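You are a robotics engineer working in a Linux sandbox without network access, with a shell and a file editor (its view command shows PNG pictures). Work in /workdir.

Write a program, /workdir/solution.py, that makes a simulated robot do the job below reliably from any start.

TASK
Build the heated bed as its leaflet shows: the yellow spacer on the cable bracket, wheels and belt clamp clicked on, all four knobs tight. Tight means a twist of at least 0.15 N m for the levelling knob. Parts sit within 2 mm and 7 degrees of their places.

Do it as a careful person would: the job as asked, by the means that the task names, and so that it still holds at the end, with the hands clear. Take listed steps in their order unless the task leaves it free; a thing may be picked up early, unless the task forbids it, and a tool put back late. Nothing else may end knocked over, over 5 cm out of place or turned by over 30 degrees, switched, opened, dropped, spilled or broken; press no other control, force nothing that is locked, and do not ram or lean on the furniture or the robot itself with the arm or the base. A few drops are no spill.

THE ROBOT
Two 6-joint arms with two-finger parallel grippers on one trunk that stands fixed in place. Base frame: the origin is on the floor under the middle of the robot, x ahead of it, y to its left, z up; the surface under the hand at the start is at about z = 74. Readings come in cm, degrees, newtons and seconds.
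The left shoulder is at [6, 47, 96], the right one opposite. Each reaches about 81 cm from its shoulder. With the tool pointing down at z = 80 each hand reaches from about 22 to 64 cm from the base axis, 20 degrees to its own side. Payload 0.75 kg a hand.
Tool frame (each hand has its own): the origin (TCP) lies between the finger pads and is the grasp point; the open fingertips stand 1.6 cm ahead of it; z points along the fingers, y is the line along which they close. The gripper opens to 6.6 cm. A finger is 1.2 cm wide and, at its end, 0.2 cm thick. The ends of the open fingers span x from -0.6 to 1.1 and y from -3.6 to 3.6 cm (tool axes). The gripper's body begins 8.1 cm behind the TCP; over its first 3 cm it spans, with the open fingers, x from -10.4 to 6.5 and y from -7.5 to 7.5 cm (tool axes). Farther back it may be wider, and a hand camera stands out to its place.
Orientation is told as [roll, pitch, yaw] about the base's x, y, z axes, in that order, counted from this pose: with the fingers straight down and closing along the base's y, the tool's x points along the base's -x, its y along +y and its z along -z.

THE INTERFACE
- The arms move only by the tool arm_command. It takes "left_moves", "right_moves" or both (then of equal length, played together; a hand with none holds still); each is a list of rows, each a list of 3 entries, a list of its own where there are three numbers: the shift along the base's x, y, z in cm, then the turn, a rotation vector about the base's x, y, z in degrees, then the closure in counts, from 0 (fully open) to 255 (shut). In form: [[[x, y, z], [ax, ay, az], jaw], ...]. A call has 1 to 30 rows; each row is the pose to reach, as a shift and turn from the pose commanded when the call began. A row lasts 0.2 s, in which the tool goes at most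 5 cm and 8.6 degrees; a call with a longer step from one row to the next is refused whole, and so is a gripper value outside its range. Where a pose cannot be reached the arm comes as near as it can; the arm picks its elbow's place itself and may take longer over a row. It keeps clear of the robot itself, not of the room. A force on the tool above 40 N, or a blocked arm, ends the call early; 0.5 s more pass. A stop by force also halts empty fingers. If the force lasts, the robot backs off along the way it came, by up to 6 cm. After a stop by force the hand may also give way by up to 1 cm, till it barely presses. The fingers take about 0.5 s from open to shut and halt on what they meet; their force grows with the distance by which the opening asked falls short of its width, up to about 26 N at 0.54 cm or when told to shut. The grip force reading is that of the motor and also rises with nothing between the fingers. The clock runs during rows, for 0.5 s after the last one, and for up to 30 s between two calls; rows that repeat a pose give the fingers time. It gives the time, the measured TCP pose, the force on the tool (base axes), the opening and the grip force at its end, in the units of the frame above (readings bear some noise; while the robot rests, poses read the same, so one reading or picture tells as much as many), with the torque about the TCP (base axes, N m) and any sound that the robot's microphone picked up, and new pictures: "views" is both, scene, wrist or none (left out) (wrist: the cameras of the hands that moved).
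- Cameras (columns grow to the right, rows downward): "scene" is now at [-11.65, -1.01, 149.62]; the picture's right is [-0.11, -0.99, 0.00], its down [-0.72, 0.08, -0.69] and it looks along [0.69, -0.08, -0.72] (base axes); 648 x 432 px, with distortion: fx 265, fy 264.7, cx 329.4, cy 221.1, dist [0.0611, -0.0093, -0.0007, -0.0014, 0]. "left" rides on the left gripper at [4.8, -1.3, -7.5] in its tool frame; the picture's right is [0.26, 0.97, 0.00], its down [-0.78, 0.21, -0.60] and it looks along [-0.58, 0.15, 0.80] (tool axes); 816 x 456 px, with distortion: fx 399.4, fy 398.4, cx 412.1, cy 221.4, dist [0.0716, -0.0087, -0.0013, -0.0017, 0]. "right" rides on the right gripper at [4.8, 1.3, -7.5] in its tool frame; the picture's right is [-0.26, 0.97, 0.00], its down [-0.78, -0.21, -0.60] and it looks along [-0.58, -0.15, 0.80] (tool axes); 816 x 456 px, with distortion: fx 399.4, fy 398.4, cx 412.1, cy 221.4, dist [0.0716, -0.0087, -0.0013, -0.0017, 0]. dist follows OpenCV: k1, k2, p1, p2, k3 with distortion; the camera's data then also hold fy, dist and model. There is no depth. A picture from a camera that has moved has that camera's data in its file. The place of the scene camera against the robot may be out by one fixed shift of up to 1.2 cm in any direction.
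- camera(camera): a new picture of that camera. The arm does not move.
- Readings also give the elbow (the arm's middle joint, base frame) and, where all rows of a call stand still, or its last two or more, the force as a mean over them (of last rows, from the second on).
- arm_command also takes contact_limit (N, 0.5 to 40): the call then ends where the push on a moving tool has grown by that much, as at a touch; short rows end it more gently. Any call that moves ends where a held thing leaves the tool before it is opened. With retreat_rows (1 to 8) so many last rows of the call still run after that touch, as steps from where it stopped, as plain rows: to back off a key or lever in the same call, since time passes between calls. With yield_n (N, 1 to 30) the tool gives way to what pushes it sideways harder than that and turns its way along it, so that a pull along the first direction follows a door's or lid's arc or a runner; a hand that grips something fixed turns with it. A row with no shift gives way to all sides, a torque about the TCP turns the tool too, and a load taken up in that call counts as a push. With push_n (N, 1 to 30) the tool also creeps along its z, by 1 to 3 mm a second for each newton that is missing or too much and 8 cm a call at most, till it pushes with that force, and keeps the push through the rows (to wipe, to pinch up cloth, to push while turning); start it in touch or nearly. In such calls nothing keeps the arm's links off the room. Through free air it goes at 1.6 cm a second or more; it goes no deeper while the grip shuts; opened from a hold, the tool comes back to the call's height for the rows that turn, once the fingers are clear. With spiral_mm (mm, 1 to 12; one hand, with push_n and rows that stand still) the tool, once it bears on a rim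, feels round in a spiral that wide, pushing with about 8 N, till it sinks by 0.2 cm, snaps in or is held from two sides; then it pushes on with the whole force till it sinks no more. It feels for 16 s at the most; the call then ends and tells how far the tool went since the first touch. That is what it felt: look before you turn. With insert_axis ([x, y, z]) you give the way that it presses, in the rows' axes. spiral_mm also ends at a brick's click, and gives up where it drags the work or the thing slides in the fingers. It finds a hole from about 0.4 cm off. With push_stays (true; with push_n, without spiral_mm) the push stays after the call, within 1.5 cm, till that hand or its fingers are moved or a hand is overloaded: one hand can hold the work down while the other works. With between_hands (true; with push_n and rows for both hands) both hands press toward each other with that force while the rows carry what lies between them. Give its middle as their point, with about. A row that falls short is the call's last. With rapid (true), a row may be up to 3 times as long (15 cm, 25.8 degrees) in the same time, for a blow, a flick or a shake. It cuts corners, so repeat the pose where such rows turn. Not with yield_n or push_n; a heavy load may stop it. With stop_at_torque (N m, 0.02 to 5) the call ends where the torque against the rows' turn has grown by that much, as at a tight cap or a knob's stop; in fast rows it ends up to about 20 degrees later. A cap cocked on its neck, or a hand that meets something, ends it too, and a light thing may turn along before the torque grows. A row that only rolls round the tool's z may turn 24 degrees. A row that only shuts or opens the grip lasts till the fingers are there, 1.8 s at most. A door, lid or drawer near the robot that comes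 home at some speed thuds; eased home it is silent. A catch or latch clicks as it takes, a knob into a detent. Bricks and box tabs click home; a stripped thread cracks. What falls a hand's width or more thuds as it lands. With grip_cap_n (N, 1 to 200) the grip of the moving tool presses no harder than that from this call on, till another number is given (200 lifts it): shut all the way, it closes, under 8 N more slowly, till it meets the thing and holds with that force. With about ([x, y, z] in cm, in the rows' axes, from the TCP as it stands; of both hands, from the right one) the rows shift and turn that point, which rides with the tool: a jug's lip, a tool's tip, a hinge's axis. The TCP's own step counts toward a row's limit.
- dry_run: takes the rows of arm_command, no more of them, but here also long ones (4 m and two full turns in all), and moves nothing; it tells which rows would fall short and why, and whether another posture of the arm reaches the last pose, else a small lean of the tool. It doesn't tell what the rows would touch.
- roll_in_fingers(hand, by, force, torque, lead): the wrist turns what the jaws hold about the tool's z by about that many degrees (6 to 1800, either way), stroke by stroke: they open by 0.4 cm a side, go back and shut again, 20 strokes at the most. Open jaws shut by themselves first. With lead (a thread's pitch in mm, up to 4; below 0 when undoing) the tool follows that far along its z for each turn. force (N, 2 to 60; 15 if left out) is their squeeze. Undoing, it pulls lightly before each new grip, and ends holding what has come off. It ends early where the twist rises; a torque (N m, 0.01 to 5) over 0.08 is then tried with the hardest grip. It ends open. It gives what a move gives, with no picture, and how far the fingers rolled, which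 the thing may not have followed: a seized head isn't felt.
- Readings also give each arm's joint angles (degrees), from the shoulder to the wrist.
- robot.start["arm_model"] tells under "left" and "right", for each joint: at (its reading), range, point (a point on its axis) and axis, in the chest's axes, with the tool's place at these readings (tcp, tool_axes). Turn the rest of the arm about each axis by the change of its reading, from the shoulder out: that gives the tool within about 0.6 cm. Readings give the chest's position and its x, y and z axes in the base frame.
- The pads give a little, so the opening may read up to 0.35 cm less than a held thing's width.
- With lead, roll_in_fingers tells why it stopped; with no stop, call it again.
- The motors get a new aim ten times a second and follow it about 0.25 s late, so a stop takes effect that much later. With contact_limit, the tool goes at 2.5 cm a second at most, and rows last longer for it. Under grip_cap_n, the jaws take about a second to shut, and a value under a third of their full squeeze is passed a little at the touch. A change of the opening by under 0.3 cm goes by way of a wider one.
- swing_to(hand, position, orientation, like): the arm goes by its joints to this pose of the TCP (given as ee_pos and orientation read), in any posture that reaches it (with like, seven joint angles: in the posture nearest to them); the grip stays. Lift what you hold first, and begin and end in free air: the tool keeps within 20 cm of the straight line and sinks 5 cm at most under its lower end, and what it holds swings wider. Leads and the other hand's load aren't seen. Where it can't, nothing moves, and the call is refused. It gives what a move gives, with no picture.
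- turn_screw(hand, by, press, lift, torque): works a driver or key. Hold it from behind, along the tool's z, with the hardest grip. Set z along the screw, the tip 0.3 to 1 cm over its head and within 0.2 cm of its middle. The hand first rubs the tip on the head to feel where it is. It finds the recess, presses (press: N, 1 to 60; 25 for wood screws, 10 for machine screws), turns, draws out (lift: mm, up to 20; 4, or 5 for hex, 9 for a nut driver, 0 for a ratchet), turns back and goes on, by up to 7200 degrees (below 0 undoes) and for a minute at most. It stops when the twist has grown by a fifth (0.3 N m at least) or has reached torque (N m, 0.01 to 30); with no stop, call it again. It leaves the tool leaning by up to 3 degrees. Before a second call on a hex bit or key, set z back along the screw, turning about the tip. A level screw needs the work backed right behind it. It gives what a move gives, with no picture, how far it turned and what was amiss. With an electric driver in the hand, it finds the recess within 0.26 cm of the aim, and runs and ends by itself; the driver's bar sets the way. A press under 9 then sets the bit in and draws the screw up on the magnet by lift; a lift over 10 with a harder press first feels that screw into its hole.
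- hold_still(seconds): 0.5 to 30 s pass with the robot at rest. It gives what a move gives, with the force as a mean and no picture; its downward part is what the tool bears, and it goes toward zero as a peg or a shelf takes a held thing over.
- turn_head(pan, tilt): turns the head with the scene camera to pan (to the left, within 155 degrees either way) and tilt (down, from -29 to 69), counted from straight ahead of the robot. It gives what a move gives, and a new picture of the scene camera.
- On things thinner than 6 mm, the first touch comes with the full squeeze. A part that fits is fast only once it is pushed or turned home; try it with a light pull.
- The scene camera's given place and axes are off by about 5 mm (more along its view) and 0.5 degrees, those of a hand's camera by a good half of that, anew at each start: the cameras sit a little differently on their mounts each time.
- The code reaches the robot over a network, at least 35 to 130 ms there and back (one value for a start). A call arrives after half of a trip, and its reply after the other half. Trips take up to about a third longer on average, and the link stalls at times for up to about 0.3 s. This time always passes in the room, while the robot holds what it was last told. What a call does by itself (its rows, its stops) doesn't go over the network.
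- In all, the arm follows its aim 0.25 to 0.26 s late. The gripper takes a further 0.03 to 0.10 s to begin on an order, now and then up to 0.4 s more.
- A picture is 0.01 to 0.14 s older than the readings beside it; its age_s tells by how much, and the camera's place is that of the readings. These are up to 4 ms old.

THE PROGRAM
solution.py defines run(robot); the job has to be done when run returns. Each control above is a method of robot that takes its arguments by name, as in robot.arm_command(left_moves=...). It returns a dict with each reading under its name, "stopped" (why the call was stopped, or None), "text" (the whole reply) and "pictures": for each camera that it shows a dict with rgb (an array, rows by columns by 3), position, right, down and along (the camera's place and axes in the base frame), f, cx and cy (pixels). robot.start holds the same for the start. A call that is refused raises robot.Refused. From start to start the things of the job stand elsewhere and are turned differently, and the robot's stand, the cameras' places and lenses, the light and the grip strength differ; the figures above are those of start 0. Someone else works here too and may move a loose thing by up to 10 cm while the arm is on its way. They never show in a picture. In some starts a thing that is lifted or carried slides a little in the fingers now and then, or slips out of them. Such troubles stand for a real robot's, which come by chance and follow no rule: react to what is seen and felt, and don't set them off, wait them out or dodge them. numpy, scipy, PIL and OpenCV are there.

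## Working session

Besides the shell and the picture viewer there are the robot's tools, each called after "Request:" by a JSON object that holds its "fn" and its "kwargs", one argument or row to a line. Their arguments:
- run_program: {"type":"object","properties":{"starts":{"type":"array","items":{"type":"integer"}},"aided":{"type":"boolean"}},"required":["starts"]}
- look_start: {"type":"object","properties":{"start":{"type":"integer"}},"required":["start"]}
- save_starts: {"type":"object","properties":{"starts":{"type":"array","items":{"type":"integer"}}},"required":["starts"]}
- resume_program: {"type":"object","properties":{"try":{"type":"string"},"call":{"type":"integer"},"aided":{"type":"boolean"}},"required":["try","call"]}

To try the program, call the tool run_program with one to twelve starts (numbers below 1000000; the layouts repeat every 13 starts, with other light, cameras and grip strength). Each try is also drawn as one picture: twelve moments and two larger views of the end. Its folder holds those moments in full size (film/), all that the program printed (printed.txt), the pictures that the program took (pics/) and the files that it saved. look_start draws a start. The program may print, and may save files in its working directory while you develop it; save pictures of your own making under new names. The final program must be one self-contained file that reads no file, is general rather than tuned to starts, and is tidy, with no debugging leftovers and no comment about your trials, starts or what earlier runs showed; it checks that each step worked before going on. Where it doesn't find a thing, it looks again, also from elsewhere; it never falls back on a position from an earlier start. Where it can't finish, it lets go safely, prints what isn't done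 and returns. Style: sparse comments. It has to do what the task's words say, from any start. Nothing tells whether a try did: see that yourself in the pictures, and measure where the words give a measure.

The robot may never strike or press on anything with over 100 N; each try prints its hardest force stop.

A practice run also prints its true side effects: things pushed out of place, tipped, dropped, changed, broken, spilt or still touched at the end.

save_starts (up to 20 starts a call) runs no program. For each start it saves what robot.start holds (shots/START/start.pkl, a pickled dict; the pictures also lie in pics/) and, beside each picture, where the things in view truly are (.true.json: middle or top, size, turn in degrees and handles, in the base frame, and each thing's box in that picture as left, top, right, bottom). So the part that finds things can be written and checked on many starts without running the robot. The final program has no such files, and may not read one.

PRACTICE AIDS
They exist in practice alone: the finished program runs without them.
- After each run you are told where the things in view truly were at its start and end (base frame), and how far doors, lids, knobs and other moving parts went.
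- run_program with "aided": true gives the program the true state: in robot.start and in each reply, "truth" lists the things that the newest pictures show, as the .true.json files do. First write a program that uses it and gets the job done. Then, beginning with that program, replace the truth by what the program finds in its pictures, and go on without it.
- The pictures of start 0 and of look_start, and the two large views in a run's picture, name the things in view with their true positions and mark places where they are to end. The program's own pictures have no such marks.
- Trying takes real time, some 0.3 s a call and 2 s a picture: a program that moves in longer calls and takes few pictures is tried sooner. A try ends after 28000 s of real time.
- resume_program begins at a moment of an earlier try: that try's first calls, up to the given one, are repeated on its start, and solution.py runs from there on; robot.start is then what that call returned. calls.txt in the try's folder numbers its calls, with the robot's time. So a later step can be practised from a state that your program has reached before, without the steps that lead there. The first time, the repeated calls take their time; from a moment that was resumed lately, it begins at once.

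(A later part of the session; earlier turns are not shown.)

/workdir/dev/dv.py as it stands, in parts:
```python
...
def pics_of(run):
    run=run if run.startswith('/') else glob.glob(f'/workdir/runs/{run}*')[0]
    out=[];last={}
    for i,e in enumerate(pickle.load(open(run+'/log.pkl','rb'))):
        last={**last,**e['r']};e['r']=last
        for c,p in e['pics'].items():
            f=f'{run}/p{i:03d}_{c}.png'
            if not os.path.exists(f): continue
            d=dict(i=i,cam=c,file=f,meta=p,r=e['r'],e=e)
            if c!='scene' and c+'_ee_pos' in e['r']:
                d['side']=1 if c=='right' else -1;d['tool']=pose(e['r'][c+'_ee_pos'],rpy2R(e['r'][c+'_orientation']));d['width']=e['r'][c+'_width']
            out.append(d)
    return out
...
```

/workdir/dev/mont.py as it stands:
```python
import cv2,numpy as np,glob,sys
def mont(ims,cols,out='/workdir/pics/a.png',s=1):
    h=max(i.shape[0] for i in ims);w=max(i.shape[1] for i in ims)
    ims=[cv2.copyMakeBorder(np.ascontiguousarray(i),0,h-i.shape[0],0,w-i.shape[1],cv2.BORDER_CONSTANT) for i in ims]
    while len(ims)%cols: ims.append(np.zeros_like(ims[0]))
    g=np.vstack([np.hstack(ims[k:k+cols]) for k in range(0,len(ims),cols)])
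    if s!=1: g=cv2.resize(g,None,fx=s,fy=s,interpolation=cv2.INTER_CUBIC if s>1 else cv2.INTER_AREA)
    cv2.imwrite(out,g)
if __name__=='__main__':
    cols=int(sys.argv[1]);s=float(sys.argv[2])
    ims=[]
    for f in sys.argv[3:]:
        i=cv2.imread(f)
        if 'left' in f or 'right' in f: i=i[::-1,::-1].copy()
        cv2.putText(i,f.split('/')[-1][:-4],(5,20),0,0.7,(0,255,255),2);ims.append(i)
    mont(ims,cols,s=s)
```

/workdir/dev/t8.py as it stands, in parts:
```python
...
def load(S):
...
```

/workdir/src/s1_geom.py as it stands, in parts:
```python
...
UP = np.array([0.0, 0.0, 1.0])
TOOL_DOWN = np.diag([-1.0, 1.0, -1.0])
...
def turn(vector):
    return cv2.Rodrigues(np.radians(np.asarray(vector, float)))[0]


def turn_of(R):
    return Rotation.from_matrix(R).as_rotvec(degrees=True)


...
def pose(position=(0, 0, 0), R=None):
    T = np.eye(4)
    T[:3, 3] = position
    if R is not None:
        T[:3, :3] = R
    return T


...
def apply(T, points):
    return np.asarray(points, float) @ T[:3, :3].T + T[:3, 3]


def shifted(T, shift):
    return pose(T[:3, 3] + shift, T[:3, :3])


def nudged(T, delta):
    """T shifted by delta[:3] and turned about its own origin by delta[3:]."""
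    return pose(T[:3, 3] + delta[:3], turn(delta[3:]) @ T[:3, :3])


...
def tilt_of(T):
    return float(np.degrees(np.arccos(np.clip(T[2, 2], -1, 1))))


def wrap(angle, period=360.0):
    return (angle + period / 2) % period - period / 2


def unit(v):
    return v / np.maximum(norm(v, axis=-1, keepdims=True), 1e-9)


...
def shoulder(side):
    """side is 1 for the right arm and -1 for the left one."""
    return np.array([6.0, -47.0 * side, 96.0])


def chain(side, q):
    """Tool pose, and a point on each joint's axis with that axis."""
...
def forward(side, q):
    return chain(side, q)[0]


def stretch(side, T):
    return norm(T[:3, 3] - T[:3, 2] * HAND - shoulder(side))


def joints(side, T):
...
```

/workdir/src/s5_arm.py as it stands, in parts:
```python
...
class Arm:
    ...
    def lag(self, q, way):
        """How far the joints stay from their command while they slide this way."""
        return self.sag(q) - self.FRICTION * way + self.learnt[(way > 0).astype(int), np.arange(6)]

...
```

```bash
cd /workdir && for s in 1 12 7; do echo == $s; grep -v "land\|calib \|lowered\|turned" runs/024_start$s/out.txt | cut -c1-170 | head -$([ $s = 7 ] && echo 8 || echo 34); done
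```

```text
== 1
[18]  calibration 7 [ 0.02  0.19 -0.25 -3.89 -0.09  1.65 -0.13 -0.17  0.51 -0.31 -0.15 -0.01 -0.    0.   -0.04] [1.  1.  1.3 1.9 1.5 0.6 1.5]
[34]  calibration 7 [ 0.54  0.21 -0.07 -0.98 -1.39 -1.19  0.1   0.18 -0.2   0.13 -0.15 -0.03  0.01  0.15  0.  ] [1.  1.  1.4 1.9 1.5 0.6 1.4 1.9 1.8 1.3 1.7 1.  1.9 2.6]
[39]  carriage? [42.6 28.8 74.5] [(0.82, 416), (0.3, 430)]
[60] SURVEY car[41.6 28.1] bra[59.7 19.1] yel[ 62.8 -17. ] ora[ 61.2 -12.4] ora[ 49.7 -20.5] ora[ 50.3 -27.8] whe[24.  -4.5] whe[ 63.9 -23.5] whe[ 41.7 -28.4] whe[ 46.  -
[60] ASIDE bracket left lean 15 skew 0 w 2.6 [59.69 19.15 74.7 ] -> [53.66 24.75 74.  ] 70 t 138.3
[63]   track bracket [-0.09 -0.39  0.01 -0.3   0.01  0.1 ] 0.93 94
[66]   gripped 2.5 tips [ 0.32 -0.02  0.15]
[69]   load [-0.14 -0.07 -0.05 -0.83  0.22 -0.41] 0.81 71
[75]   track bracket [ 0.03  0.02  0.   -0.01  0.02 -0.3 ] 0.93 85
[75] MOUNT the bracket left lean 15 [55.78 25.91 74.7 ] 25 t 168.1
[77]   track bracket [ 0.07  0.05  0.01 -0.48  0.55  0.32] 0.88 77
[80]   gripped 2.1 tips [0.05 0.01 0.12]
[83]   load [ 0.16 -0.06 -0.07  0.    0.32 -0.28] 0.84 90
[83]   bed [0. 0. 0. 0. 0. 0.] 0.0 0
[83]   bed [0. 0. 0. 0. 0. 0.] 0.0 0
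[83] TROUBLE the plate is not where it was seen t 187.3
[87]   bed [-0.01 -0.   -0.    0.11  0.13  0.03] 0.58 840
[90]   load [ 0.    0.   -0.01 -0.06  0.09  0.01] 0.88 90
[96]   track bracket [ 0.01 -0.03  0.03  0.27  0.01  0.1 ] 0.89 84
[100]  carriage? [42.6 28.8 74.5] [(0.81, 422), (0.31, 434)]
[122] SURVEY car[41.6 28.1] bra[55.8 26.5] yel[ 62.9 -17. ] ora[ 49.7 -20.5] ora[ 61.2 -12.3] ora[ 50.2 -27.9] whe[24.1 -4.4] whe[ 64.  -23.5] whe[ 41.7 -28.5] whe[ 46.  
[122] MOUNT the bracket left lean 15 [55.79 26.47 74.7 ] 21 t 272.9
[124]   track bracket [ 0.06 -0.14  0.05  0.02  0.16 -0.04] 0.87 89
[128]   gripped 2.1 tips [ 0.17 -0.13  0.05]
[131]   load [-0.11 -0.03 -0.01  0.06 -0.1   0.16] 0.85 91
[131]   bed [0. 0. 0. 0. 0. 0.] 0.0 0
[131]   bed [0. 0. 0. 0. 0. 0.] 0.0 0
[131] TROUBLE the plate is not where it was seen t 292.0
[135]   bed [-0.02 -0.01 -0.03  0.12  0.15 -0.04] 0.58 838
[138]   load [ 0.01 -0.01 -0.01 -0.07  0.06 -0.21] 0.86 91
[144]   track bracket [ 0.01 -0.01  0.03 -0.04  0.17 -0.15] 0.9 82
[148]  carriage? [42.6 28.8 74.5] [(0.8, 422), (0.3, 431)]
[170] SURVEY car[41.6 28.1] bra[55.7 25.1] yel[ 62.8 -17. ] ora[ 49.7 -20.5] ora[ 61.1 -12.4] ora[ 50.2 -27.9] whe[24.  -4.4] whe[ 41.7 -28.5] whe[ 63.8 -23.6] whe[ 46.  
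[170] MOUNT the bracket left lean 15 [55.73 25.05 74.7 ] 21 t 378.5
== 12
[18]  calibration 7 [ 0.01 -0.15  0.34 -0.5  -0.03  3.98 -0.   -0.05  0.1   0.02 -0.37 -0.05  0.    0.    0.01] [1.7 0.7 1.  1.9 1.6 1.6 1.3]
[34]  calibration 7 [-0.73 -0.1  -0.11  4.53 -1.59 -3.22  0.21  0.27 -0.31  0.14  0.02 -0.06  0.01 -0.29  0.13] [1.8 0.6 0.8 1.8 1.6 1.6 1.3 1.1 1.  1.7 0.4 1.7 1.9 2.2]
[39]  carriage? [40.2 30.  74.5] [(0.8, 425), (0.19, 425)]
[60] SURVEY car[39.4 29.4] bra[64.3  6. ] yel[ 66.3 -28. ] ora[ 58.2 -27.8] ora[ 37.3 -28. ] ora[ 30.2 -28.7] whe[ 66. -19.] whe[ 63.3 -11.7] whe[64.3 16.1] whe[ 49.2 -16
[60] PULL right 10 [52.6  -6.88] [-5.5  0. ] 5.0 ['knob'] bed [44.04  1.56] -89.6 t 134.4
[68] ASIDE knob right lean 0 skew 0 w 4.65 [27.25  0.9  74.7 ] -> [ 32.8 -18.2  74. ] 4 t 138.8
[70]   track knob [-0.06  0.05  0.1   0.03 -0.06 -0.24] 0.78 142
[73]   gripped 4.45 tips [0.07 0.1  0.02]
[76]   load [-0.07  0.08 -0.06 -0.02 -0.56 -0.27] 0.76 139
[82]   track knob [ 0.    0.02  0.12  0.01 -0.61 -0.21] 0.7 142
[82] PULL right 10 [52.6  -6.88] [-5.5  0. ] 2.5 [] bed [44.04  1.56] -89.6 t 164.2
[84]   bed [ 0.01  0.05  0.03  0.08 -0.1   0.03] 0.7 215
[86]   gripped 0.31 tips [ 0.04  0.02 -0.08]
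[87]   short [-0.61  0.35  0.  ] [10.9  7.4 -2.7]
[88]   short [-0.19  0.14  0.  ] [10.2  8.  -1.2]
[93]   bed [-0.32 -0.21 -0.02  0.02 -0.    1.49] 0.66 817
[93] ASIDE bracket left lean 40 skew 36 w 2.2 [64.29  5.99 74.7 ] -> [54.57 29.56 74.  ] 109 t 181.3
[96]   track bracket [-0.1   0.03 -0.05  0.01 -0.24  0.38] 0.89 110
[99]   gripped 3.16 tips [ 0.23 -0.05  0.28]
[102]   load [ 0.25  0.11 -0.16 -1.17  0.53 -0.77] 0.78 106
[108]   track bracket [-0.01 -0.05 -0.03  0.12  0.14  0.04] 0.85 98
[108] MOUNT the bracket left lean 10 [56.97 28.65 74.7 ] 17 t 215.5
[110]   track bracket [ 0.03 -0.05  0.01  0.6   0.67 -0.01] 0.87 66
[113]   gripped 2.07 tips [ 0.17 -0.09  0.11]
[116]   load [-0.03 -0.06 -0.02 -0.25  0.01 -0.62] 0.83 90
[116]   bed [0. 0. 0. 0. 0. 0.] 0.0 0
[116]   bed [0. 0. 0. 0. 0. 0.] 0.0 0
[116] TROUBLE the plate is not where it was seen t 231.4
[120]   bed [-0.04 -0.01  0.    0.05  0.01 -0.05] 0.66 850
[123]   load [ 0.01  0.01 -0.01 -0.01  0.06  0.08] 0.86 89
[129]   track bracket [ 0.04  0.    0.02  0.25  0.19 -0.25] 0.9 78
[133]  carriage? [40.2 30.  74.5] [(0.78, 426), (0.18, 441)]
[151] SURVEY car[39.5 29.4] bra[55.8 28.8] yel[ 66.3 -28. ] ora[ 58.2 -27.7] ora[ 37.3 -28. ] ora[ 30.3 -28.7] whe[ 66.  -19.1] whe[ 63.4 -11.7] whe[ 49.2 -16.5] whe[64.3
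[151] MOUNT the bracket left lean 10 [55.84 28.76 74.7 ] 15 t 308.8
== 7
[18]  calibration 7 [-0.02 -0.31 -0.    5.33 -0.69 -1.87  0.29 -0.01 -0.2   0.4  -0.05  0.03 -0.   -0.    0.05] [1.1 0.6 2.4 1.5 2.6 1.8 1. ]
[34]  calibration 7 [ 0.03 -0.23  0.31  1.06 -2.21  2.27 -0.16  0.2  -0.14  0.14 -0.17  0.02 -0.03 -0.33  0.13] [1.1 0.6 2.6 1.5 2.6 1.8 0.9 1.8 1.7 0.8 2.2 2.7 1.4 1.5]
[39]  carriage? [57.  19.8 74.5] [(0.74, 358), (0.28, 357)]
[76] SURVEY car[55.5 19.3] bra[62.8  6.7] yel[ 63.7 -20.9] ora[60.9 -3.8] ora[ 65.1 -30.3] ora[ 50.  -40.2] whe[ 66.9 -14.4] whe[ 65.7 -39.4] whe[ 50.1 -24.7] whe[ 42.7 -
[76] PULL right 0 [ 52.88 -17.52] [-7.  7.] 4.1 ['carriage'] bed [44.35 -9.06] -89.8 t 164.7
[76] TROUBLE the carriage is in the plate's way t 164.7
[81]   bed [ 0.04  0.02  0.02  0.02 -0.    0.1 ] 0.58 817
[84]  carriage? [57.  19.8 74.5] [(0.75, 359), (0.23, 357)]
```

```bash
cd /workdir/dev && cat show.py && python3 show.py 024_start1 2 1 82 && cp ../pics/a.png ../pics/b.png && python3 show.py 024_start0 2 1 69 112 115 401 && python3 - <<'E'
from dv import *
L=pickle.load(open('/workdir/runs/024_start0/log.pkl','rb'))
cal=[l for l in L[:388] if 'calibration' in l and l['kw'].get('camera')=='right'][-1]['calibration']
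for k in range(386,402):
    r=L[k]['r'];R=Rotation.from_euler('xyz',r['right_orientation'],degrees=True).as_matrix()@TOOL_DOWN
    q=joints(1,pose(r['right_ee_pos'],R));T=pose(cal[12:15])@forward(1,q+cal[:6])
    m=L[k]['kw'].get('right_moves')
    print(k,L[k]['name'][:3],len(m) if m else '',np.round(m[-1][0],2) if m else '',m[-1][2] if m else '','tip',apply(T,(0,0,1.6)).round(2),'q',q.round(2),'F',r['right_force'],r['right_wrist_torque'][2],r['right_width'])
E
```

```text
"show.py run cols zoom [x,y,w,h] n n n   (n = number printed by say just after the look)"
from dv import *
a=sys.argv[1:];P={d['i']+1:d for d in pics_of(a[0])};box=None
if ',' in a[3]: box=tuple(map(int,a.pop(3).split(',')))
sheet([shown(P[min(P,key=lambda k:abs(k-int(n)))],float(a[2]),box) for n in a[3:]],int(a[1]))
wrote /workdir/pics/a.png (456, 1632, 3)
wrote /workdir/pics/a.png (912, 1632, 3)Traceback (most recent call last):
  File "<stdin>", line 5, in <module>
KeyError: 'right_orientation'
```

View /workdir/pics/a.png

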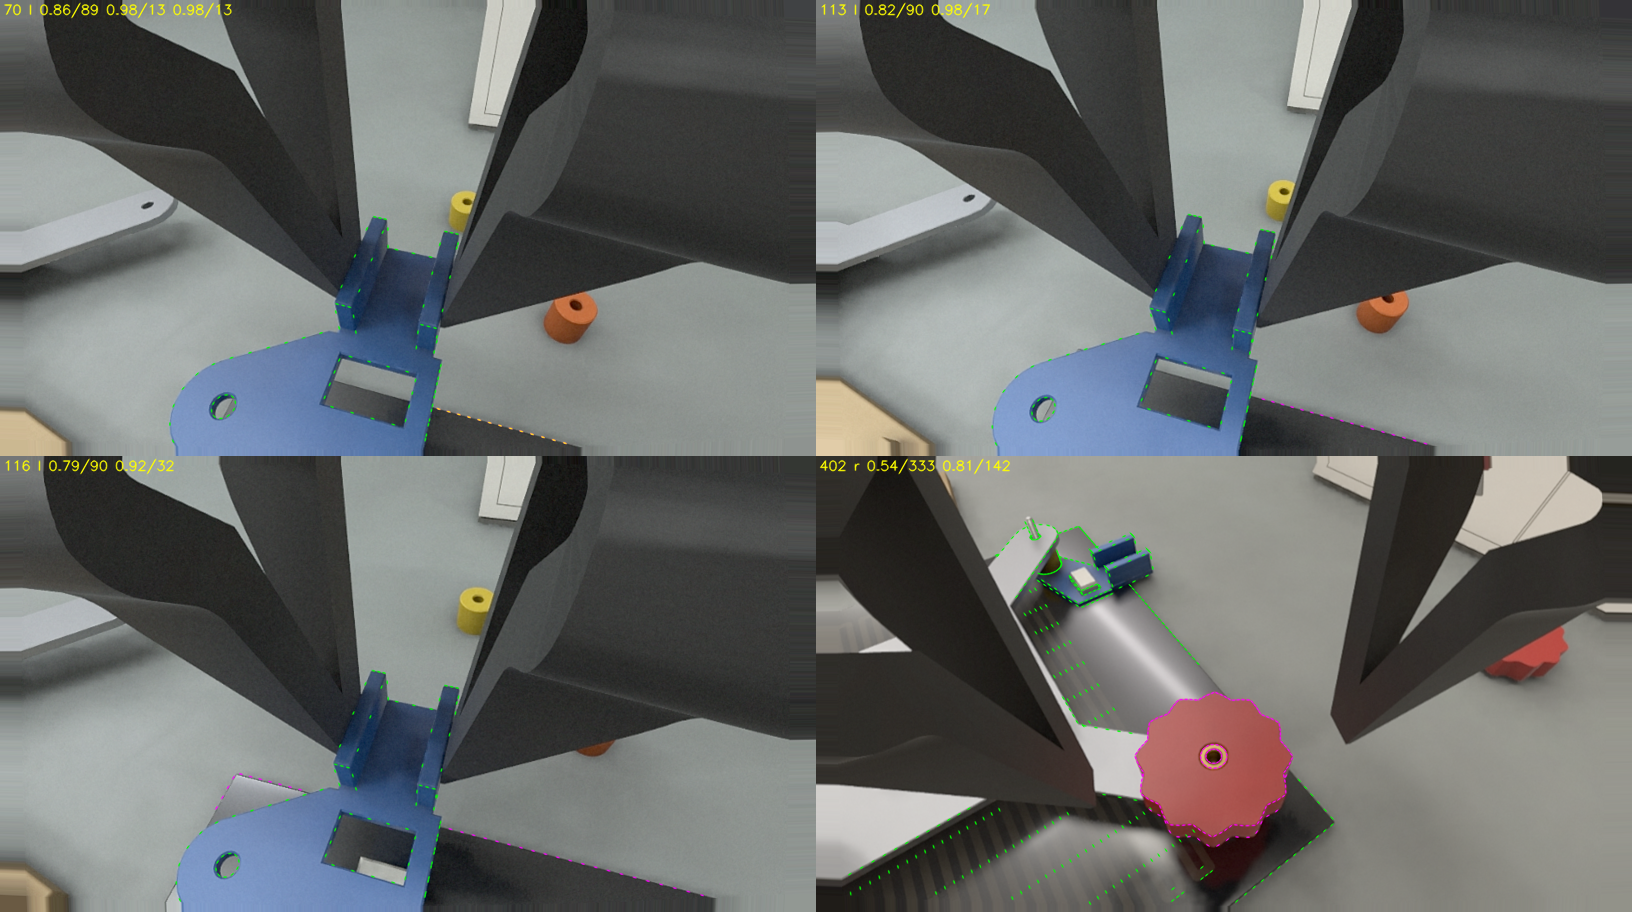

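View /workdir/pics/b.png

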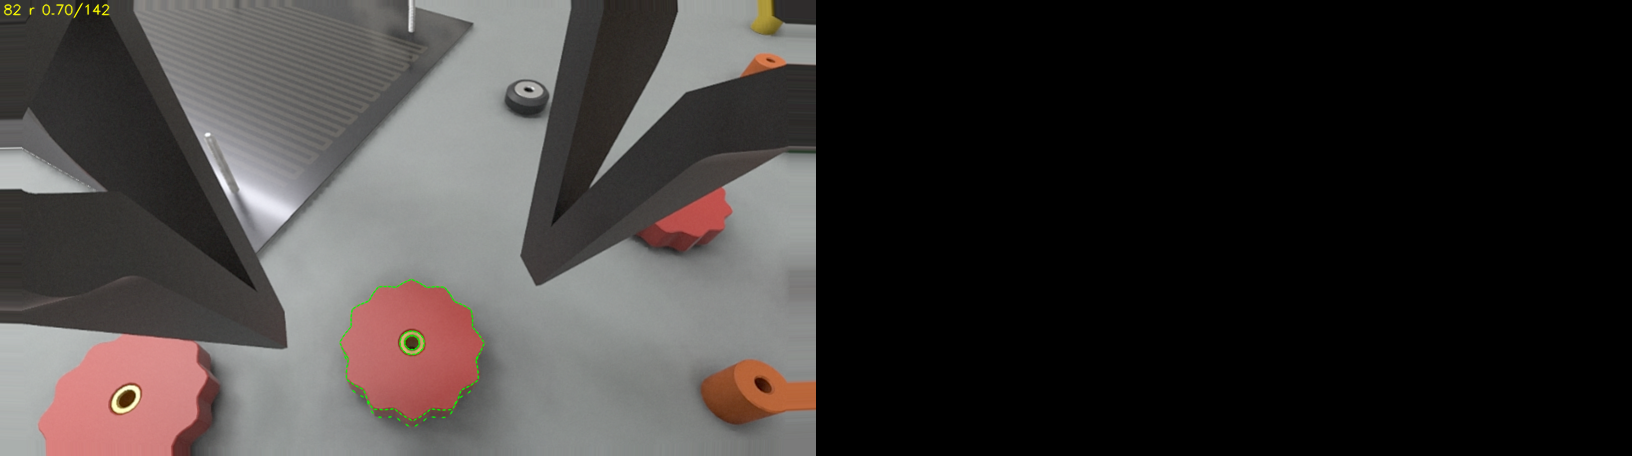

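```bash
cd /workdir/dev && sed -i "s#runs/{run}\*#runs/{run}#" dv.py && grep -n "def pics_of" -A6 dv.py | cut -c1-200; cat > calls.py <<'E'
"calls.py run arm a b: true tip place after each call"
from dv import *
run,arm,a,b=sys.argv[1:5];a,b=int(a),int(b);side=1 if arm=='right' else -1
L=pickle.load(open(f'/workdir/runs/{run}/log.pkl','rb'))
cal=[l for l in L[:a] if 'calibration' in l and l['kw'].get('camera')==arm][-1]['calibration']
for k in range(a,b):
    r=L[k]['r']
    if arm+'_orientation' not in r: print(k,L[k]['name']);continue
    R=Rotation.from_euler('xyz',r[arm+'_orientation'],degrees=True).as_matrix()@TOOL_DOWN
    q=joints(side,pose(r[arm+'_ee_pos'],R));T=pose(cal[12:15])@forward(side,q+cal[:6])
    m=L[k]['kw'].get(arm+'_moves')
    print(k,L[k]['name'][:3],len(m) if m else '',np.round(m[-1][0],2) if m else '',m[-1][2] if m else '','tip',apply(T,(0,0,1.6)).round(2),'q',q.round(2),'F',r[arm+'_force'],r[arm+'_wrist_torque'][2],r[arm+'_width'])
E
python3 calls.py 024_start0 right 383 402
```

```text
8:def pics_of(run):
9-    run=run if run.startswith('/') else glob.glob(f'/workdir/runs/{run}')[0]
10-    out=[];last={}
11-    for i,e in enumerate(pickle.load(open(run+'/log.pkl','rb'))):
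12-        last={**last,**e['r']};e['r']=last
13-        for c,p in e['pics'].items():
14-            f=f'{run}/p{i:03d}_{c}.png'
383 arm 9 [0.05 0.06 0.07] 255 tip [44.77 -4.03 78.47] q [49.26 59.59 42.01 -2.58 79.94 -1.09] F [1.0, 1.0, 1.7] 0.05 4.46
384 arm 9 [-0.03 -0.04 -0.13] 255 tip [44.67 -4.11 78.23] q [49.28 59.57 42.52 -2.59 79.65 -1.05] F [0.4, 0.0, 1.9] 0.08 4.46
385 arm 9 [0.03 0.03 0.06] 255 tip [44.67 -4.09 78.25] q [49.29 59.61 42.41 -2.59 79.72 -1.05] F [1.5, 0.8, 0.8] 0.03 4.46
386 camera
387 arm 11 [-0.    0.   -1.05] 255 tip [44.68 -4.1  77.24] q [49.29 60.42 42.77 -2.6  78.55 -1.1 ] F [1.9, 0.4, 5.1] 0.03 4.46
388 arm 7 [0. 0. 0.] 255 tip [44.72 -3.98 77.21] q [ 49.1   60.11  43.46  -1.98  77.61 134.43] F [8.1, 7.3, 6.5] 0.08 4.46
389 arm 3 [0. 0. 0.] 0 tip [44.65 -4.07 77.17] q [ 49.1   60.13  43.49  -1.97  77.85 134.83] F [-2.2, -3.8, 0.4] 0.07 6.55
390 arm 1 [0.27 0.04 0.62] 0 tip [44.48 -4.29 76.14] q [ 49.14  59.97  45.86  -2.13  75.51 134.89] F [9.8, 11.3, -2.9] 0.03 6.55
391 arm 12 [0. 0. 0.] 0 tip [44.65 -4.37 76.18] q [  49.08   59.71   46.28   -2.49   75.02 -134.23] F [8.8, 9.3, -3.3] -0.08 6.55
392 arm 3 [0. 0. 0.] 255 tip [44.67 -4.44 76.18] q [  49.05   59.64   46.42   -2.57   75.   -134.74] F [6.2, 7.8, -1.0] 0.03 4.3
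393 arm 14 [0. 0. 0.] 255 tip [44.34 -4.56 76.5 ] q [ 49.19  59.49  46.1   -2.51  76.39 -23.91] F [2.0, 2.3, -1.3] -0.1 4.3
394 arm 1 [0. 0. 0.] 255 tip [44.33 -4.57 76.47] q [ 49.15  59.54  46.06  -2.39  76.44 -23.48] F [1.5, 3.0, -2.5] 0.11 4.3
395 arm 1 [0. 0. 0.] 255 tip [44.31 -4.57 76.45] q [ 49.15  59.59  46.    -2.33  76.52 -21.8 ] F [1.3, 0.8, -2.0] 0.11 4.3
396 arm 1 [0. 0. 0.] 255 tip [44.24 -4.62 76.16] q [ 49.15  59.64  46.46  -2.28  76.06 -20.39] F [1.9, 3.0, -2.8] 0.18 4.3
397 arm 1 [0. 0. 0.] 255 tip [44.22 -4.63 76.16] q [ 49.17  59.6   46.56  -2.33  76.03 -19.06] F [0.7, -0.3, -3.3] 0.37 4.3
398 arm 1 [0. 0. 0.] 255 tip [44.22 -4.64 76.15] q [ 49.17  59.56  46.66  -2.35  75.94 -19.65] F [4.0, 5.0, -1.8] -0.12 4.3
399 arm 3 [0. 0. 0.] 0 tip [44.24 -4.7  76.17] q [ 49.13  59.55  46.63  -2.4   76.06 -19.89] F [-1.3, -0.5, -1.4] -0.09 6.6
400 arm 4 [0.08 0.24 4.64] 0 tip [44.33 -4.61 79.8 ] q [ 49.14  57.02  44.52  -2.45  80.67 -19.95] F [0.9, 0.9, -4.2] 0.02 6.6
401 camera
```

```bash
cd /workdir/dev && python3 - <<'E'
from dv import *
L=pickle.load(open('/workdir/runs/024_start0/log.pkl','rb'))
for k in range(387,394):
    r=L[k]['r'];print(k,{a:b for a,b in L[k]['kw'].items() if 'moves' not in a},np.round(L[k]['kw']['right_moves'][-1][1],2),r['right_wrist_torque'],r['t'],' | '.join(l for l in r['text'].split('\n') if not l.startswith(('left_','right_','chest','head pan','t:')))[:400])
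E
cat e12.py | head -60
```

```text
387 {} [-0.  0. -0.] [-0.13, 0.03, 0.03] 794.4 right joints allow a turn about the tool's z of: [170.0, -170.0]
388 {'stop_at_torque': 0.09} [   3.5    -4.1  -135.99] [-0.13, 0.5, 0.08] 797.6 right joints allow a turn about the tool's z of: [40.0, -310.0]
389 {} [0. 0. 0.] [0.04, -0.01, 0.07] 799.0 right joints allow a turn about the tool's z of: [40.0, -310.0]
390 {} [ 1.15 -1.05  0.33] [0.0, 0.06, 0.03] 799.7 right joints allow a turn about the tool's z of: [40.0, -310.0]
391 {} [  3.97  -0.89 -90.08] [-0.01, 0.07, -0.08] 802.7 right joints allow a turn about the tool's z of: [310.0, -40.0]
392 {} [0. 0. 0.] [-0.13, -0.02, 0.03] 804.0 right joints allow a turn about the tool's z of: [310.0, -40.0]
393 {'stop_at_torque': 0.09} [-3.98  0.89 90.17] [-0.04, 0.11, -0.1] 807.6 right joints allow a turn about the tool's z of: [200.0, -150.0] | stopped in row 7 (right hand): the torque grew by the amount asked; the commanded pose is now the measured one
def rebuild(robot,run,n):
    link,L,R,plate=restore(robot,'009_start0')
    job=Handler.__new__(Handler);job.link=link;job.arms=(L,R);L.load=R.load=None;job.bed=Thing(None,plate,PLATE);job.loose=[];job.active=L
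    for e in pickle.load(open(f'/workdir/runs/{run}/log.pkl','rb'))[:n]:
        for a in job.arms:
            m=e['kw'].get(a.name+'_moves')
            if e['name']=='arm_command' and m: a.aim=nudged(a.aim,np.r_[m[-1][0],m[-1][1]]);a.jaw=m[-1][2]
        if e.get('fits'): fit0=e['fits'][0][0]
    job.bed.T=flat(*fit0[:2,3],74,yaw_of(fit0))
    from_truth(job,json.load(open('/workdir/shots/0/pics/000_scene.true.json'))['things'],[.45,-.05]);job.steps=leaflet_steps()
    for seat in sum(job.steps[:3],[]):
        job.bed.shape=job.bed.shape.joined(seat.kind.shape,seat.T);job.loose=[t for t in job.loose if t.kind is not seat.kind]
    return job
def roll(arm,by,step,**opt):
    n=int(np.ceil(abs(by)/step));poses=[arm.aim@flat(0,0,0,by*(k+1)/n) for k in range(n)];q=joints(arm.side,arm.aim)
    r=arm.link.call('arm_command',**{f'{arm.name}_moves':arm.relative(poses)},**opt);arm.aim=poses[-1]
    if r['stopped']: q[5]=arm.motors()[5];arm.aim=forward(arm.side,q)
    return r['stopped']
def screw(job,arm,seat,place):
    def inf(tag): say('  ',tag,'tip',apply(arm.tool,(0,0,1.6))-place[:3,3],'lag',(arm.motors()-joints(arm.side,arm.aim)).round(1),'Fz',arm.read('force')[2],'Tz',arm.read('wrist_torque')[2],arm.width,extra(arm.link.reply)[:40])
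    def see():
        nonlocal place
        v=arm.look();knob.T=place;bed=job.track_bed(v,.6,6)
        if bed is None: raise Trouble('lost')
        knob.T=place=bed@seat.T@flat(0,0,0,yaw_of(inv(bed)@arm.tool@hold));f=job.refit(v,knob,.4,15,1,.3);say('  knob',difference(f.T,place),round(f.match,2))
    say('held',arm.held[:3,3]);inf('pecked');knob=job.last=arm.load;arm.load=None;hold=arm.held;total=0
    arm.send([joints(arm.side,shifted(arm.aim,0*UP))]*2);inf('sunk')
    for stroke in range(12):
        st=None
        while not st and arm.motors()[5]*arm.side<110:
            q0=arm.motors()[5];st=roll(arm,135 if q0*arm.side<10 else 60,7,stop_at_torque=0.18);total+=arm.side*(arm.motors()[5]-q0);inf(f'turned {total:.0f}')
        if st: break
        arm.grip(OPEN);roll(arm,-270,23);inf('back');see();arm.grip(0)
    arm.grip(OPEN);inf('opened');see()
    if arm.motors()[5]*arm.side>0: roll(arm,-120,23)
    arm.grip(0);inf('shut')
    for k in range(12):
        roll(arm,1.5,1.5);inf('step')
        if abs(arm.read('wrist_torque')[2])>0.45: break
    roll(arm,-1.5,1.5);arm.grip(OPEN);inf('opened');see()
    T=shifted(arm.tool,3*UP);w=np.array([0,0,0,1,0,1])
    arm.land(T,np.zeros(6),w);say('landed',difference(arm.tool,T))
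    P=shifted(arm.aim,3*UP);o=Rotation.from_matrix(P[:3,:3]@TOOL_DOWN).as_euler('xyz',degrees=True)
    r=job.link.call('swing_to',hand=arm.name,position=P[:3,3].tolist(),orientation=o.tolist());arm.aim=P;inf('swung');say(r['t'])
    arm.land(T,np.zeros(6),w);say('landed',difference(arm.tool,T))
def main(robot):
    job=rebuild(robot,'020_start0',131);seat=job.steps[5][2];v=job.arms[0].look();job.track_bed(v,1,3);job.park(job.active)
    (cost,arm,hold),thing=min([(p,t) for t in job.loose if t.kind is KNOB for p in [job.direct(t,seat)] if p],key=lambda p:p[0][0])
    job.pick(arm,thing,hold);place=job.mate(arm,seat);screw(job,arm,seat,place)
    arm.move(shifted(arm.tool,5*UP))
```

```bash
cd /workdir/dev && cat > an13.py <<'E'
from dv import *
def rd(r,arm):
    return pose(r[arm+'_ee_pos'],Rotation.from_euler('xyz',r[arm+'_orientation'],degrees=True).as_matrix()@TOOL_DOWN)
def levers(side,q):
    T,points,axes=chain(side,q);w=np.where(np.arange(6)[:,None]<3,points[3],T[:3,3]);return (axes*np.cross(w-points,-UP)).sum(axis=1)
K=np.array([0,0.021,0.025,0.05,0.02,0])
def collect(run,arm):
    side=1 if arm=='right' else -1;S=int(run.split('start')[1])
    st=pickle.load(open(f'/workdir/shots/{S}/start.pkl','rb'));T0=rd(st,arm);q=joints(side,T0);aim=forward(side,q-K*levers(side,q));A0=aim
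    D=[];last=q
    for k,e in enumerate(pickle.load(open(f'/workdir/runs/{run}/log.pkl','rb'))):
        m=e['kw'].get(arm+'_moves')
        if e['name']!='arm_command' or not m: continue
        if e['r']['stopped']: break
        P=[aim]+[nudged(aim,np.r_[r[0],r[1]]) for r in m];Q=np.array([joints(side,p) for p in P]);aim=P[-1]
        way=np.zeros(6)
        for j in range(6):
            x=Q[::-1,j]-Q[-1,j];i=np.flatnonzero(np.abs(x)>(3 if j in(1,2) else 1.5))
            if len(i) and np.abs(x[:i[0]+1]*(np.sign(x[:i[0]+1])!=np.sign(x[i[0]]))).max()<.05: way[j]=-np.sign(x[i[0]])
        D.append((aim,joints(side,rd(e['r'],arm)),way,k,m[-1][2]))
    return side,T0,A0,D
if __name__=='__main__':
  for S in (0,1,7,12):
    for arm in ('left','right'):
        side,T0,A0,D=collect(f'024_start{S}',arm)
        D=[d for d in D if d[0][2,3]>80]
        Lv=np.array([levers(side,d[1]) for d in D]);W=np.array([d[2] for d in D]);Q=np.array([d[1] for d in D])
        def res(x):
            C=np.array([joints(side,pose(d[0][:3,3]+x[:3],d[0][:3,:3]@turn([x[3],x[4],0]))) for d in D])
            e=wrap(Q-C)-x[5:11]-Lv*K*x[11:17]+W*x[17:23]
            return np.r_[(e*np.abs(W)).ravel(),(x[11:17]-1)*.3,x[:11]*.05]
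        x=least_squares(res,np.r_[np.zeros(11),np.ones(6),np.ones(6)*.3],loss='soft_l1',f_scale=.2).x
        e=res(x)[:-17].reshape(-1,6)
        print(S,arm,len(D),'d',x[:3].round(2),'E',x[3:5].round(2),'| meas: d',(T0-A0)[:3,3].round(2),'E',turn_of(A0[:3,:3].T@T0[:3,:3])[:2].round(2),'| zero E',turn_of(A0[:3,:3].T@TOOL_DOWN)[:2].round(2))
        print('    off',x[5:11].round(2),'K',x[11:17].round(2),'fr',x[17:23].round(2),'rms',np.sqrt((e**2).sum(0)/np.abs(W).sum(0)).round(2))
E
python3 an13.py
```

```text
0 left 98 d [-0.08 -0.09 -0.07] E [-0.23  0.25] | meas: d [-0.    0.   -1.19] E [-1.51  0.83] | zero E [-0.31  0.13]
    off [-0.08 -0.56  0.59 -0.03 -0.24 -0.18] K [1.   1.68 0.15 0.68 0.74 1.  ] fr [0.18 0.82 0.64 0.04 0.08 0.13] rms [0.16 0.24 0.33 0.13 0.26 0.22]
0 right 131 d [-0.19 -0.   -0.28] E [0.18 0.32] | meas: d [-0.17 -0.12 -0.94] E [0.88 1.28] | zero E [0.18 0.38]
    off [-0.13 -0.71 -0.14  0.03  0.16 -0.11] K [1.   1.83 0.77 0.82 1.14 1.  ] fr [0.24 0.83 0.39 0.06 0.06 0.25] rms [0.16 0.22 0.34 0.13 0.25 0.16]
1 left 203 d [-0.1  -0.03 -0.26] E [-0.25  0.26] | meas: d [-0.14  0.18 -1.23] E [-1.41  1.04] | zero E [-0.31  0.34]
    off [-0.08 -1.24  0.88  0.03  0.12 -0.1 ] K [ 1.    2.24 -0.6   0.29  0.57  1.  ] fr [0.2  0.8  0.5  0.1  0.08 0.2 ] rms [0.21 0.24 0.43 0.13 0.32 0.26]
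1 right 114 d [-0.02  0.02 -0.26] E [0.1  0.28] | meas: d [-0.15 -0.08 -0.91] E [0.75 1.34] | zero E [0.15 0.34]
    off [-0.04 -1.13  0.09 -0.08  0.06 -0.02] K [1.   1.94 0.94 0.75 0.7  1.  ] fr [0.09 0.85 0.61 0.07 0.21 0.21] rms [0.18 0.34 0.57 0.12 0.3  0.2 ]
7 left 124 d [-0.02 -0.07 -0.31] E [-0.25  0.18] | meas: d [ 0.03 -0.05 -1.28] E [-1.57  0.82] | zero E [-0.37  0.21]
    off [-0.17 -1.2  -0.18  0.06  0.26 -0.25] K [1.   2.05 0.88 0.79 0.6  1.  ] fr [0.1  0.74 0.48 0.16 0.2  0.1 ] rms [0.2  0.32 0.58 0.1  0.29 0.26]
7 right 152 d [-0.04  0.01 -0.32] E [0.13 0.35] | meas: d [-0.16 -0.04 -0.77] E [0.31 1.39] | zero E [0.01 0.29]
    off [-0.14 -0.7   0.03  0.07  0.2  -0.09] K [1.   1.59 0.57 0.72 0.94 1.  ] fr [0.23 0.63 0.51 0.13 0.13 0.17] rms [0.2  0.34 0.49 0.12 0.29 0.24]
12 left 180 d [-0.    0.05 -0.21] E [-0.32  0.17] | meas: d [-0.13  0.19 -1.35] E [-1.49  1.04] | zero E [-0.39  0.24]
    off [ 0.05 -1.2   1.    0.04  0.06 -0.06] K [ 1.    2.24 -0.5   0.14  1.17  1.  ] fr [0.15 0.81 0.57 0.11 0.11 0.28] rms [0.23 0.31 0.58 0.12 0.35 0.24]
12 right 123 d [-0.06  0.   -0.22] E [0.2  0.27] | meas: d [-0.08 -0.06 -0.94] E [1.  1.2] | zero E [0.2 0.4]
    off [-0.08 -1.21 -0.04 -0.13  0.1  -0.04] K [1.   2.15 0.96 0.8  1.24 1.  ] fr [ 0.18  0.83  0.53 -0.01  0.1   0.26] rms [0.2  0.27 0.48 0.13 0.29 0.2 ]
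```

```bash
cd /workdir/dev && cat > an14.py <<'E'
from an13 import *
def collect2(run,arm,start):
    side=1 if arm=='right' else -1
    L=pickle.load(open(f'/workdir/runs/{run}/log.pkl','rb'));T0=aim=rd(L[start]['r'],arm);D=[]
    for k,e in enumerate(L):
        m=e['kw'].get(arm+'_moves')
        if k<=start or e['name']!='arm_command' or not m: continue
        if e['r']['stopped']: break
        P=[aim]+[nudged(aim,np.r_[r[0],r[1]]) for r in m];Q=np.array([joints(side,p) for p in P]);aim=P[-1]
        way=np.zeros(6)
        for j in range(6):
            x=Q[::-1,j]-Q[-1,j];i=np.flatnonzero(np.abs(x)>(3 if j in(1,2) else 1.5))
            if len(i) and np.abs(x[:i[0]+1]*(np.sign(x[:i[0]+1])!=np.sign(x[i[0]]))).max()<.05: way[j]=-np.sign(x[i[0]])
        D.append((aim,joints(side,rd(e['r'],arm)),way,k,m[-1][2]))
    return side,T0,D
def feats(side,q):
    T,points,axes=chain(side,q)
    lv=lambda w:(axes*np.cross(w-points,-UP)).sum(axis=1)
    return np.array([lv(points[2]),lv(points[3]),lv(T[:3,3])-lv(points[3]),lv(T[:3,3]+T[:3,0]*5)-lv(T[:3,3])])
sets=[]
for S in (0,1,7,12):
    for arm in ('left','right'):
        side,T0,A0,D=collect(f'024_start{S}',arm);E=A0[:3,:3].T@TOOL_DOWN
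        D=[(pose(d[0][:3,3],d[0][:3,:3]@E),)+d[1:] for d in D if d[0][2,3]>80]
        sets.append((side,D,np.array([feats(side,d[1]) for d in D]),T0,A0))
def model(x,F,W):
    sag=np.zeros((len(F),6))
    sag[:,1]=F[:,:3,1]@x[0:3]*.01;sag[:,2]=F[:,1:3,2]@x[3:5]*.01;sag[:,3]=F[:,2:,3]@x[5:7]*.01;sag[:,4]=F[:,2:,4]@x[7:9]*.01;sag[:,5]=F[:,3,5]*x[9]*.01
    return sag,sag-W*(x[10:16]+x[16:22]*np.abs(sag))
def res(x,raw=False):
    out=[]
    for i,(side,D,F,_,_) in enumerate(sets):
        d=x[22+3*i:25+3*i];C=np.array([joints(side,shifted(e[0],d)) for e in D]);Q=np.array([e[1] for e in D]);W=np.array([e[2] for e in D])
        out.append(np.where(W!=0,wrap(Q-C)-model(x,F,W)[1],np.nan))
    if raw: return out
    return np.r_[np.nan_to_num(np.vstack(out)).ravel(),x*.02]
x=least_squares(res,np.r_[np.ones(10),np.ones(6)*.3,np.zeros(6+24)],loss='soft_l1',f_scale=.2,max_nfev=12).x
print('sag',x[:10].round(2),'fr',x[10:16].round(2),x[16:22].round(2));pickle.dump(x,open('/tmp/lag.pkl','wb'))
for i,o in enumerate(res(x,True)):
    side,D,F,T0,A0=sets[i];q=joints(side,T0);A=forward(side,q-model(x,feats(side,q)[None],np.zeros((1,6)))[0][0])
    print(i,'start cmd',(A0[:3,3]+x[22+3*i:25+3*i]).round(2),'model',A[:3,3].round(2),'rms',np.sqrt(np.nanmean(o**2,0)).round(2),'mean',np.nanmean(o,0).round(2))
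side,T0,D=collect2('024_start0','right',393);D=[d for d in D if d[0][2,3]>80];F=np.array([feats(side,d[1]) for d in D]);Q=np.array([e[1] for e in D]);W=np.array([e[2] for e in D])
q=joints(side,T0);sg=model(x,feats(side,q)[None],np.zeros((1,6)))[0][0];print('sag at stop',sg.round(2),'as pose',(forward(side,q-sg)-T0)[:3,3].round(2),turn_of(T0[:3,:3].T@forward(side,q-sg)[:3,:3]).round(2))
for name,use in (('cart',np.r_[np.ones(6),np.zeros(6)]),('joint',np.r_[np.zeros(6),np.ones(6)]),('both',np.ones(12))):
    def r2(y):
        y=y*use;C=np.array([joints(side,pose(e[0][:3,3]+y[:3],e[0][:3,:3]@turn(y[3:6]))) for e in D])+y[6:]
        return np.r_[((wrap(Q-C)-model(x,F,W)[1])*np.abs(W)).ravel(),y*.02]
    f=least_squares(r2,np.zeros(12),loss='soft_l1',f_scale=.2);print(name,(f.x*use).round(2),round(f.cost,2),len(D))
E
time python3 an14.py
```

```text
sag [  1.8    1.59   0.24   2.49   1.07   2.62   0.21   1.42   2.19 -14.59] fr [0.18 0.21 0.65 0.1  0.08 0.24] [-0.    0.47 -0.25 -1.48  0.3   1.07]
0 start cmd [ 28.4    5.84 106.95] model [ 28.3    5.84 107.08] rms [0.18 0.23 0.36 0.17 0.3  0.35] mean [ 0.09  0.07  0.02  0.07 -0.   -0.22]
1 start cmd [ 37.88 -24.95 102.67] model [ 37.94 -24.91 102.84] rms [0.16 0.21 0.38 0.14 0.27 0.23] mean [-0.   -0.01 -0.03  0.05 -0.01 -0.16]
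2 start cmd [34.29  8.51 99.42] model [34.34  8.48 99.63] rms [0.22 0.23 0.43 0.15 0.33 0.32] mean [ 0.02 -0.03 -0.04  0.06 -0.06 -0.16]
3 start cmd [ 38.65 -28.68 104.36] model [ 38.64 -28.61 104.5 ] rms [0.22 0.34 0.58 0.12 0.29 0.28] mean [ 0.06 -0.05  0.08 -0.02  0.01 -0.2 ]
4 start cmd [ 28.76   2.57 107.21] model [ 28.74   2.56 107.42] rms [0.23 0.34 0.63 0.16 0.31 0.47] mean [-0.07  0.03 -0.07  0.1  -0.03 -0.35]
5 start cmd [ 37.34 -40.1  105.38] model [ 37.33 -40.09 105.47] rms [0.22 0.3  0.49 0.15 0.29 0.25] mean [-0.    0.01  0.04 -0.07  0.01  0.06]
6 start cmd [34.99  5.2  98.38] model [34.95  5.08 98.63] rms [0.28 0.3  0.58 0.16 0.35 0.39] mean [ 0.15 -0.01  0.01  0.1  -0.01 -0.29]
7 start cmd [ 35.43 -22.23 106.56] model [ 35.48 -22.18 106.71] rms [0.22 0.27 0.48 0.15 0.29 0.21] mean [ 0.01 -0.   -0.01 -0.07  0.02 -0.09]
sag at stop [ 0.    1.44  0.71  0.03 -0.11 -0.02] as pose [0.48 0.55 1.8 ] [ 0.87 -1.84  0.1 ]
cart [ 0.39  0.46  1.59  0.67 -1.5  -0.32  0.    0.    0.    0.    0.    0.  ] 4.57 92
joint [ 0.    0.    0.    0.    0.    0.    0.32 -0.53 -2.66 -0.73  1.74  0.04] 22.58 92
both [ 0.4   0.53  1.49  0.53 -1.64 -0.16 -0.04 -0.05 -0.08 -0.17  0.31 -0.16] 4.4 92
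real	0m33.282s
user	0m34.246s
sys	0m0.176s
```

```bash
cd /workdir/dev && cat > lands.py <<'E'
from an13 import *
import re
rows=[]
for run in sorted(glob.glob(f'/workdir/runs/{sys.argv[1]}_start*')):
    L=pickle.load(open(run+'/log.pkl','rb'));prev=-9
    for l in open(run+'/out.txt'):
        m=re.match(r'\[(\d+)\]\s+land \[(.*?)\] (\S+)',l)
        if not m: continue
        k=int(m[1])-1;e=np.array(m[2].split(),float)
        if L[k]['name']!='arm_command': prev=k;continue
        arm='right' if 'right_moves' in L[k]['kw'] else 'left';side=1 if arm=='right' else -1;T=rd(L[k]['r'],arm);q=joints(side,T)
        rad=unit((T[:3,3]-shoulder(side))*[1,1,0])
        rows.append((stretch(side,T),T[2,3]>77.5,k==prev+1,e[:3]@rad,e[:3]@np.cross(UP,rad),e[2],float(m[3]),q[1],tilt_of(T@pose(R=TOOL_DOWN))));prev=k
R=np.array(rows)
for high in (0,1):
  for lo,hi in ((0,45),(45,52),(52,55),(55,57),(57,58),(58,58.7),(58.7,61)):
    for again in (0,1):
        s=R[(R[:,0]>=lo)&(R[:,0]<hi)&(R[:,1]==high)&(R[:,2]==again)]
        if len(s): print('high' if high else 'low ',lo,hi,'again' if again else 'first',len(s),'mean',s[:,3:6].mean(0).round(2),'rms',np.sqrt((s[:,3:6]**2).mean(0)).round(2),'ok',(s[:,6]<1).mean().round(2))
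E
python3 lands.py 024
```

```text
low  0 45 first 5 mean [ 0.09  0.09 -0.07] rms [0.13 0.12 0.11] ok 0.4
low  0 45 again 4 mean [-0.04  0.06 -0.07] rms [0.08 0.07 0.08] ok 0.75
low  45 52 first 52 mean [-0.01  0.02 -0.01] rms [0.14 0.15 0.12] ok 0.52
low  45 52 again 27 mean [-0. -0.  0.] rms [0.07 0.08 0.06] ok 0.85
low  52 55 first 4 mean [ 0.1  -0.02  0.13] rms [0.15 0.13 0.14] ok 0.25
low  52 55 again 3 mean [ 0.03 -0.03  0.02] rms [0.04 0.09 0.03] ok 1.0
low  55 57 first 4 mean [0.07 0.04 0.09] rms [0.11 0.19 0.1 ] ok 0.25
low  55 57 again 3 mean [0.01 0.09 0.01] rms [0.03 0.1  0.05] ok 1.0
low  57 58 first 1 mean [ 0.03 -0.01  0.  ] rms [0.03 0.01 0.  ] ok 1.0
low  58 58.7 first 3 mean [0.1  0.05 0.09] rms [0.14 0.12 0.14] ok 0.33
low  58 58.7 again 3 mean [-0.03 -0.05  0.06] rms [0.05 0.1  0.07] ok 0.67
low  58.7 61 first 1 mean [-0.03  0.08 -0.04] rms [0.03 0.08 0.04] ok 1.0
high 0 45 first 1 mean [-0.03 -0.09 -0.08] rms [0.03 0.09 0.08] ok 0.0
high 0 45 again 2 mean [-0.02 -0.02 -0.06] rms [0.04 0.04 0.07] ok 0.5
high 45 52 first 2 mean [ 0.03  0.05 -0.05] rms [0.04 0.26 0.06] ok 0.0
high 45 52 again 6 mean [ 0.05  0.01 -0.01] rms [0.11 0.04 0.1 ] ok 0.5
high 52 55 first 1 mean [-0.04  0.12 -0.09] rms [0.04 0.12 0.09] ok 0.0
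high 52 55 again 6 mean [-0.01 -0.   -0.02] rms [0.11 0.03 0.08] ok 0.33
high 55 57 first 2 mean [0.09 0.1  0.06] rms [0.09 0.29 0.08] ok 0.0
high 55 57 again 9 mean [-0.    0.01  0.02] rms [0.03 0.08 0.07] ok 0.44
high 58 58.7 first 6 mean [ 0.02 -0.15  0.02] rms [0.08 0.17 0.17] ok 0.17
high 58 58.7 again 13 mean [-0.03  0.03 -0.02] rms [0.06 0.04 0.13] ok 0.31
high 58.7 61 first 1 mean [ 0.02  0.26 -0.04] rms [0.02 0.26 0.04] ok 0.0
high 58.7 61 again 19 mean [ 0.01 -0.02  0.04] rms [0.09 0.07 0.26] ok 0.21
```

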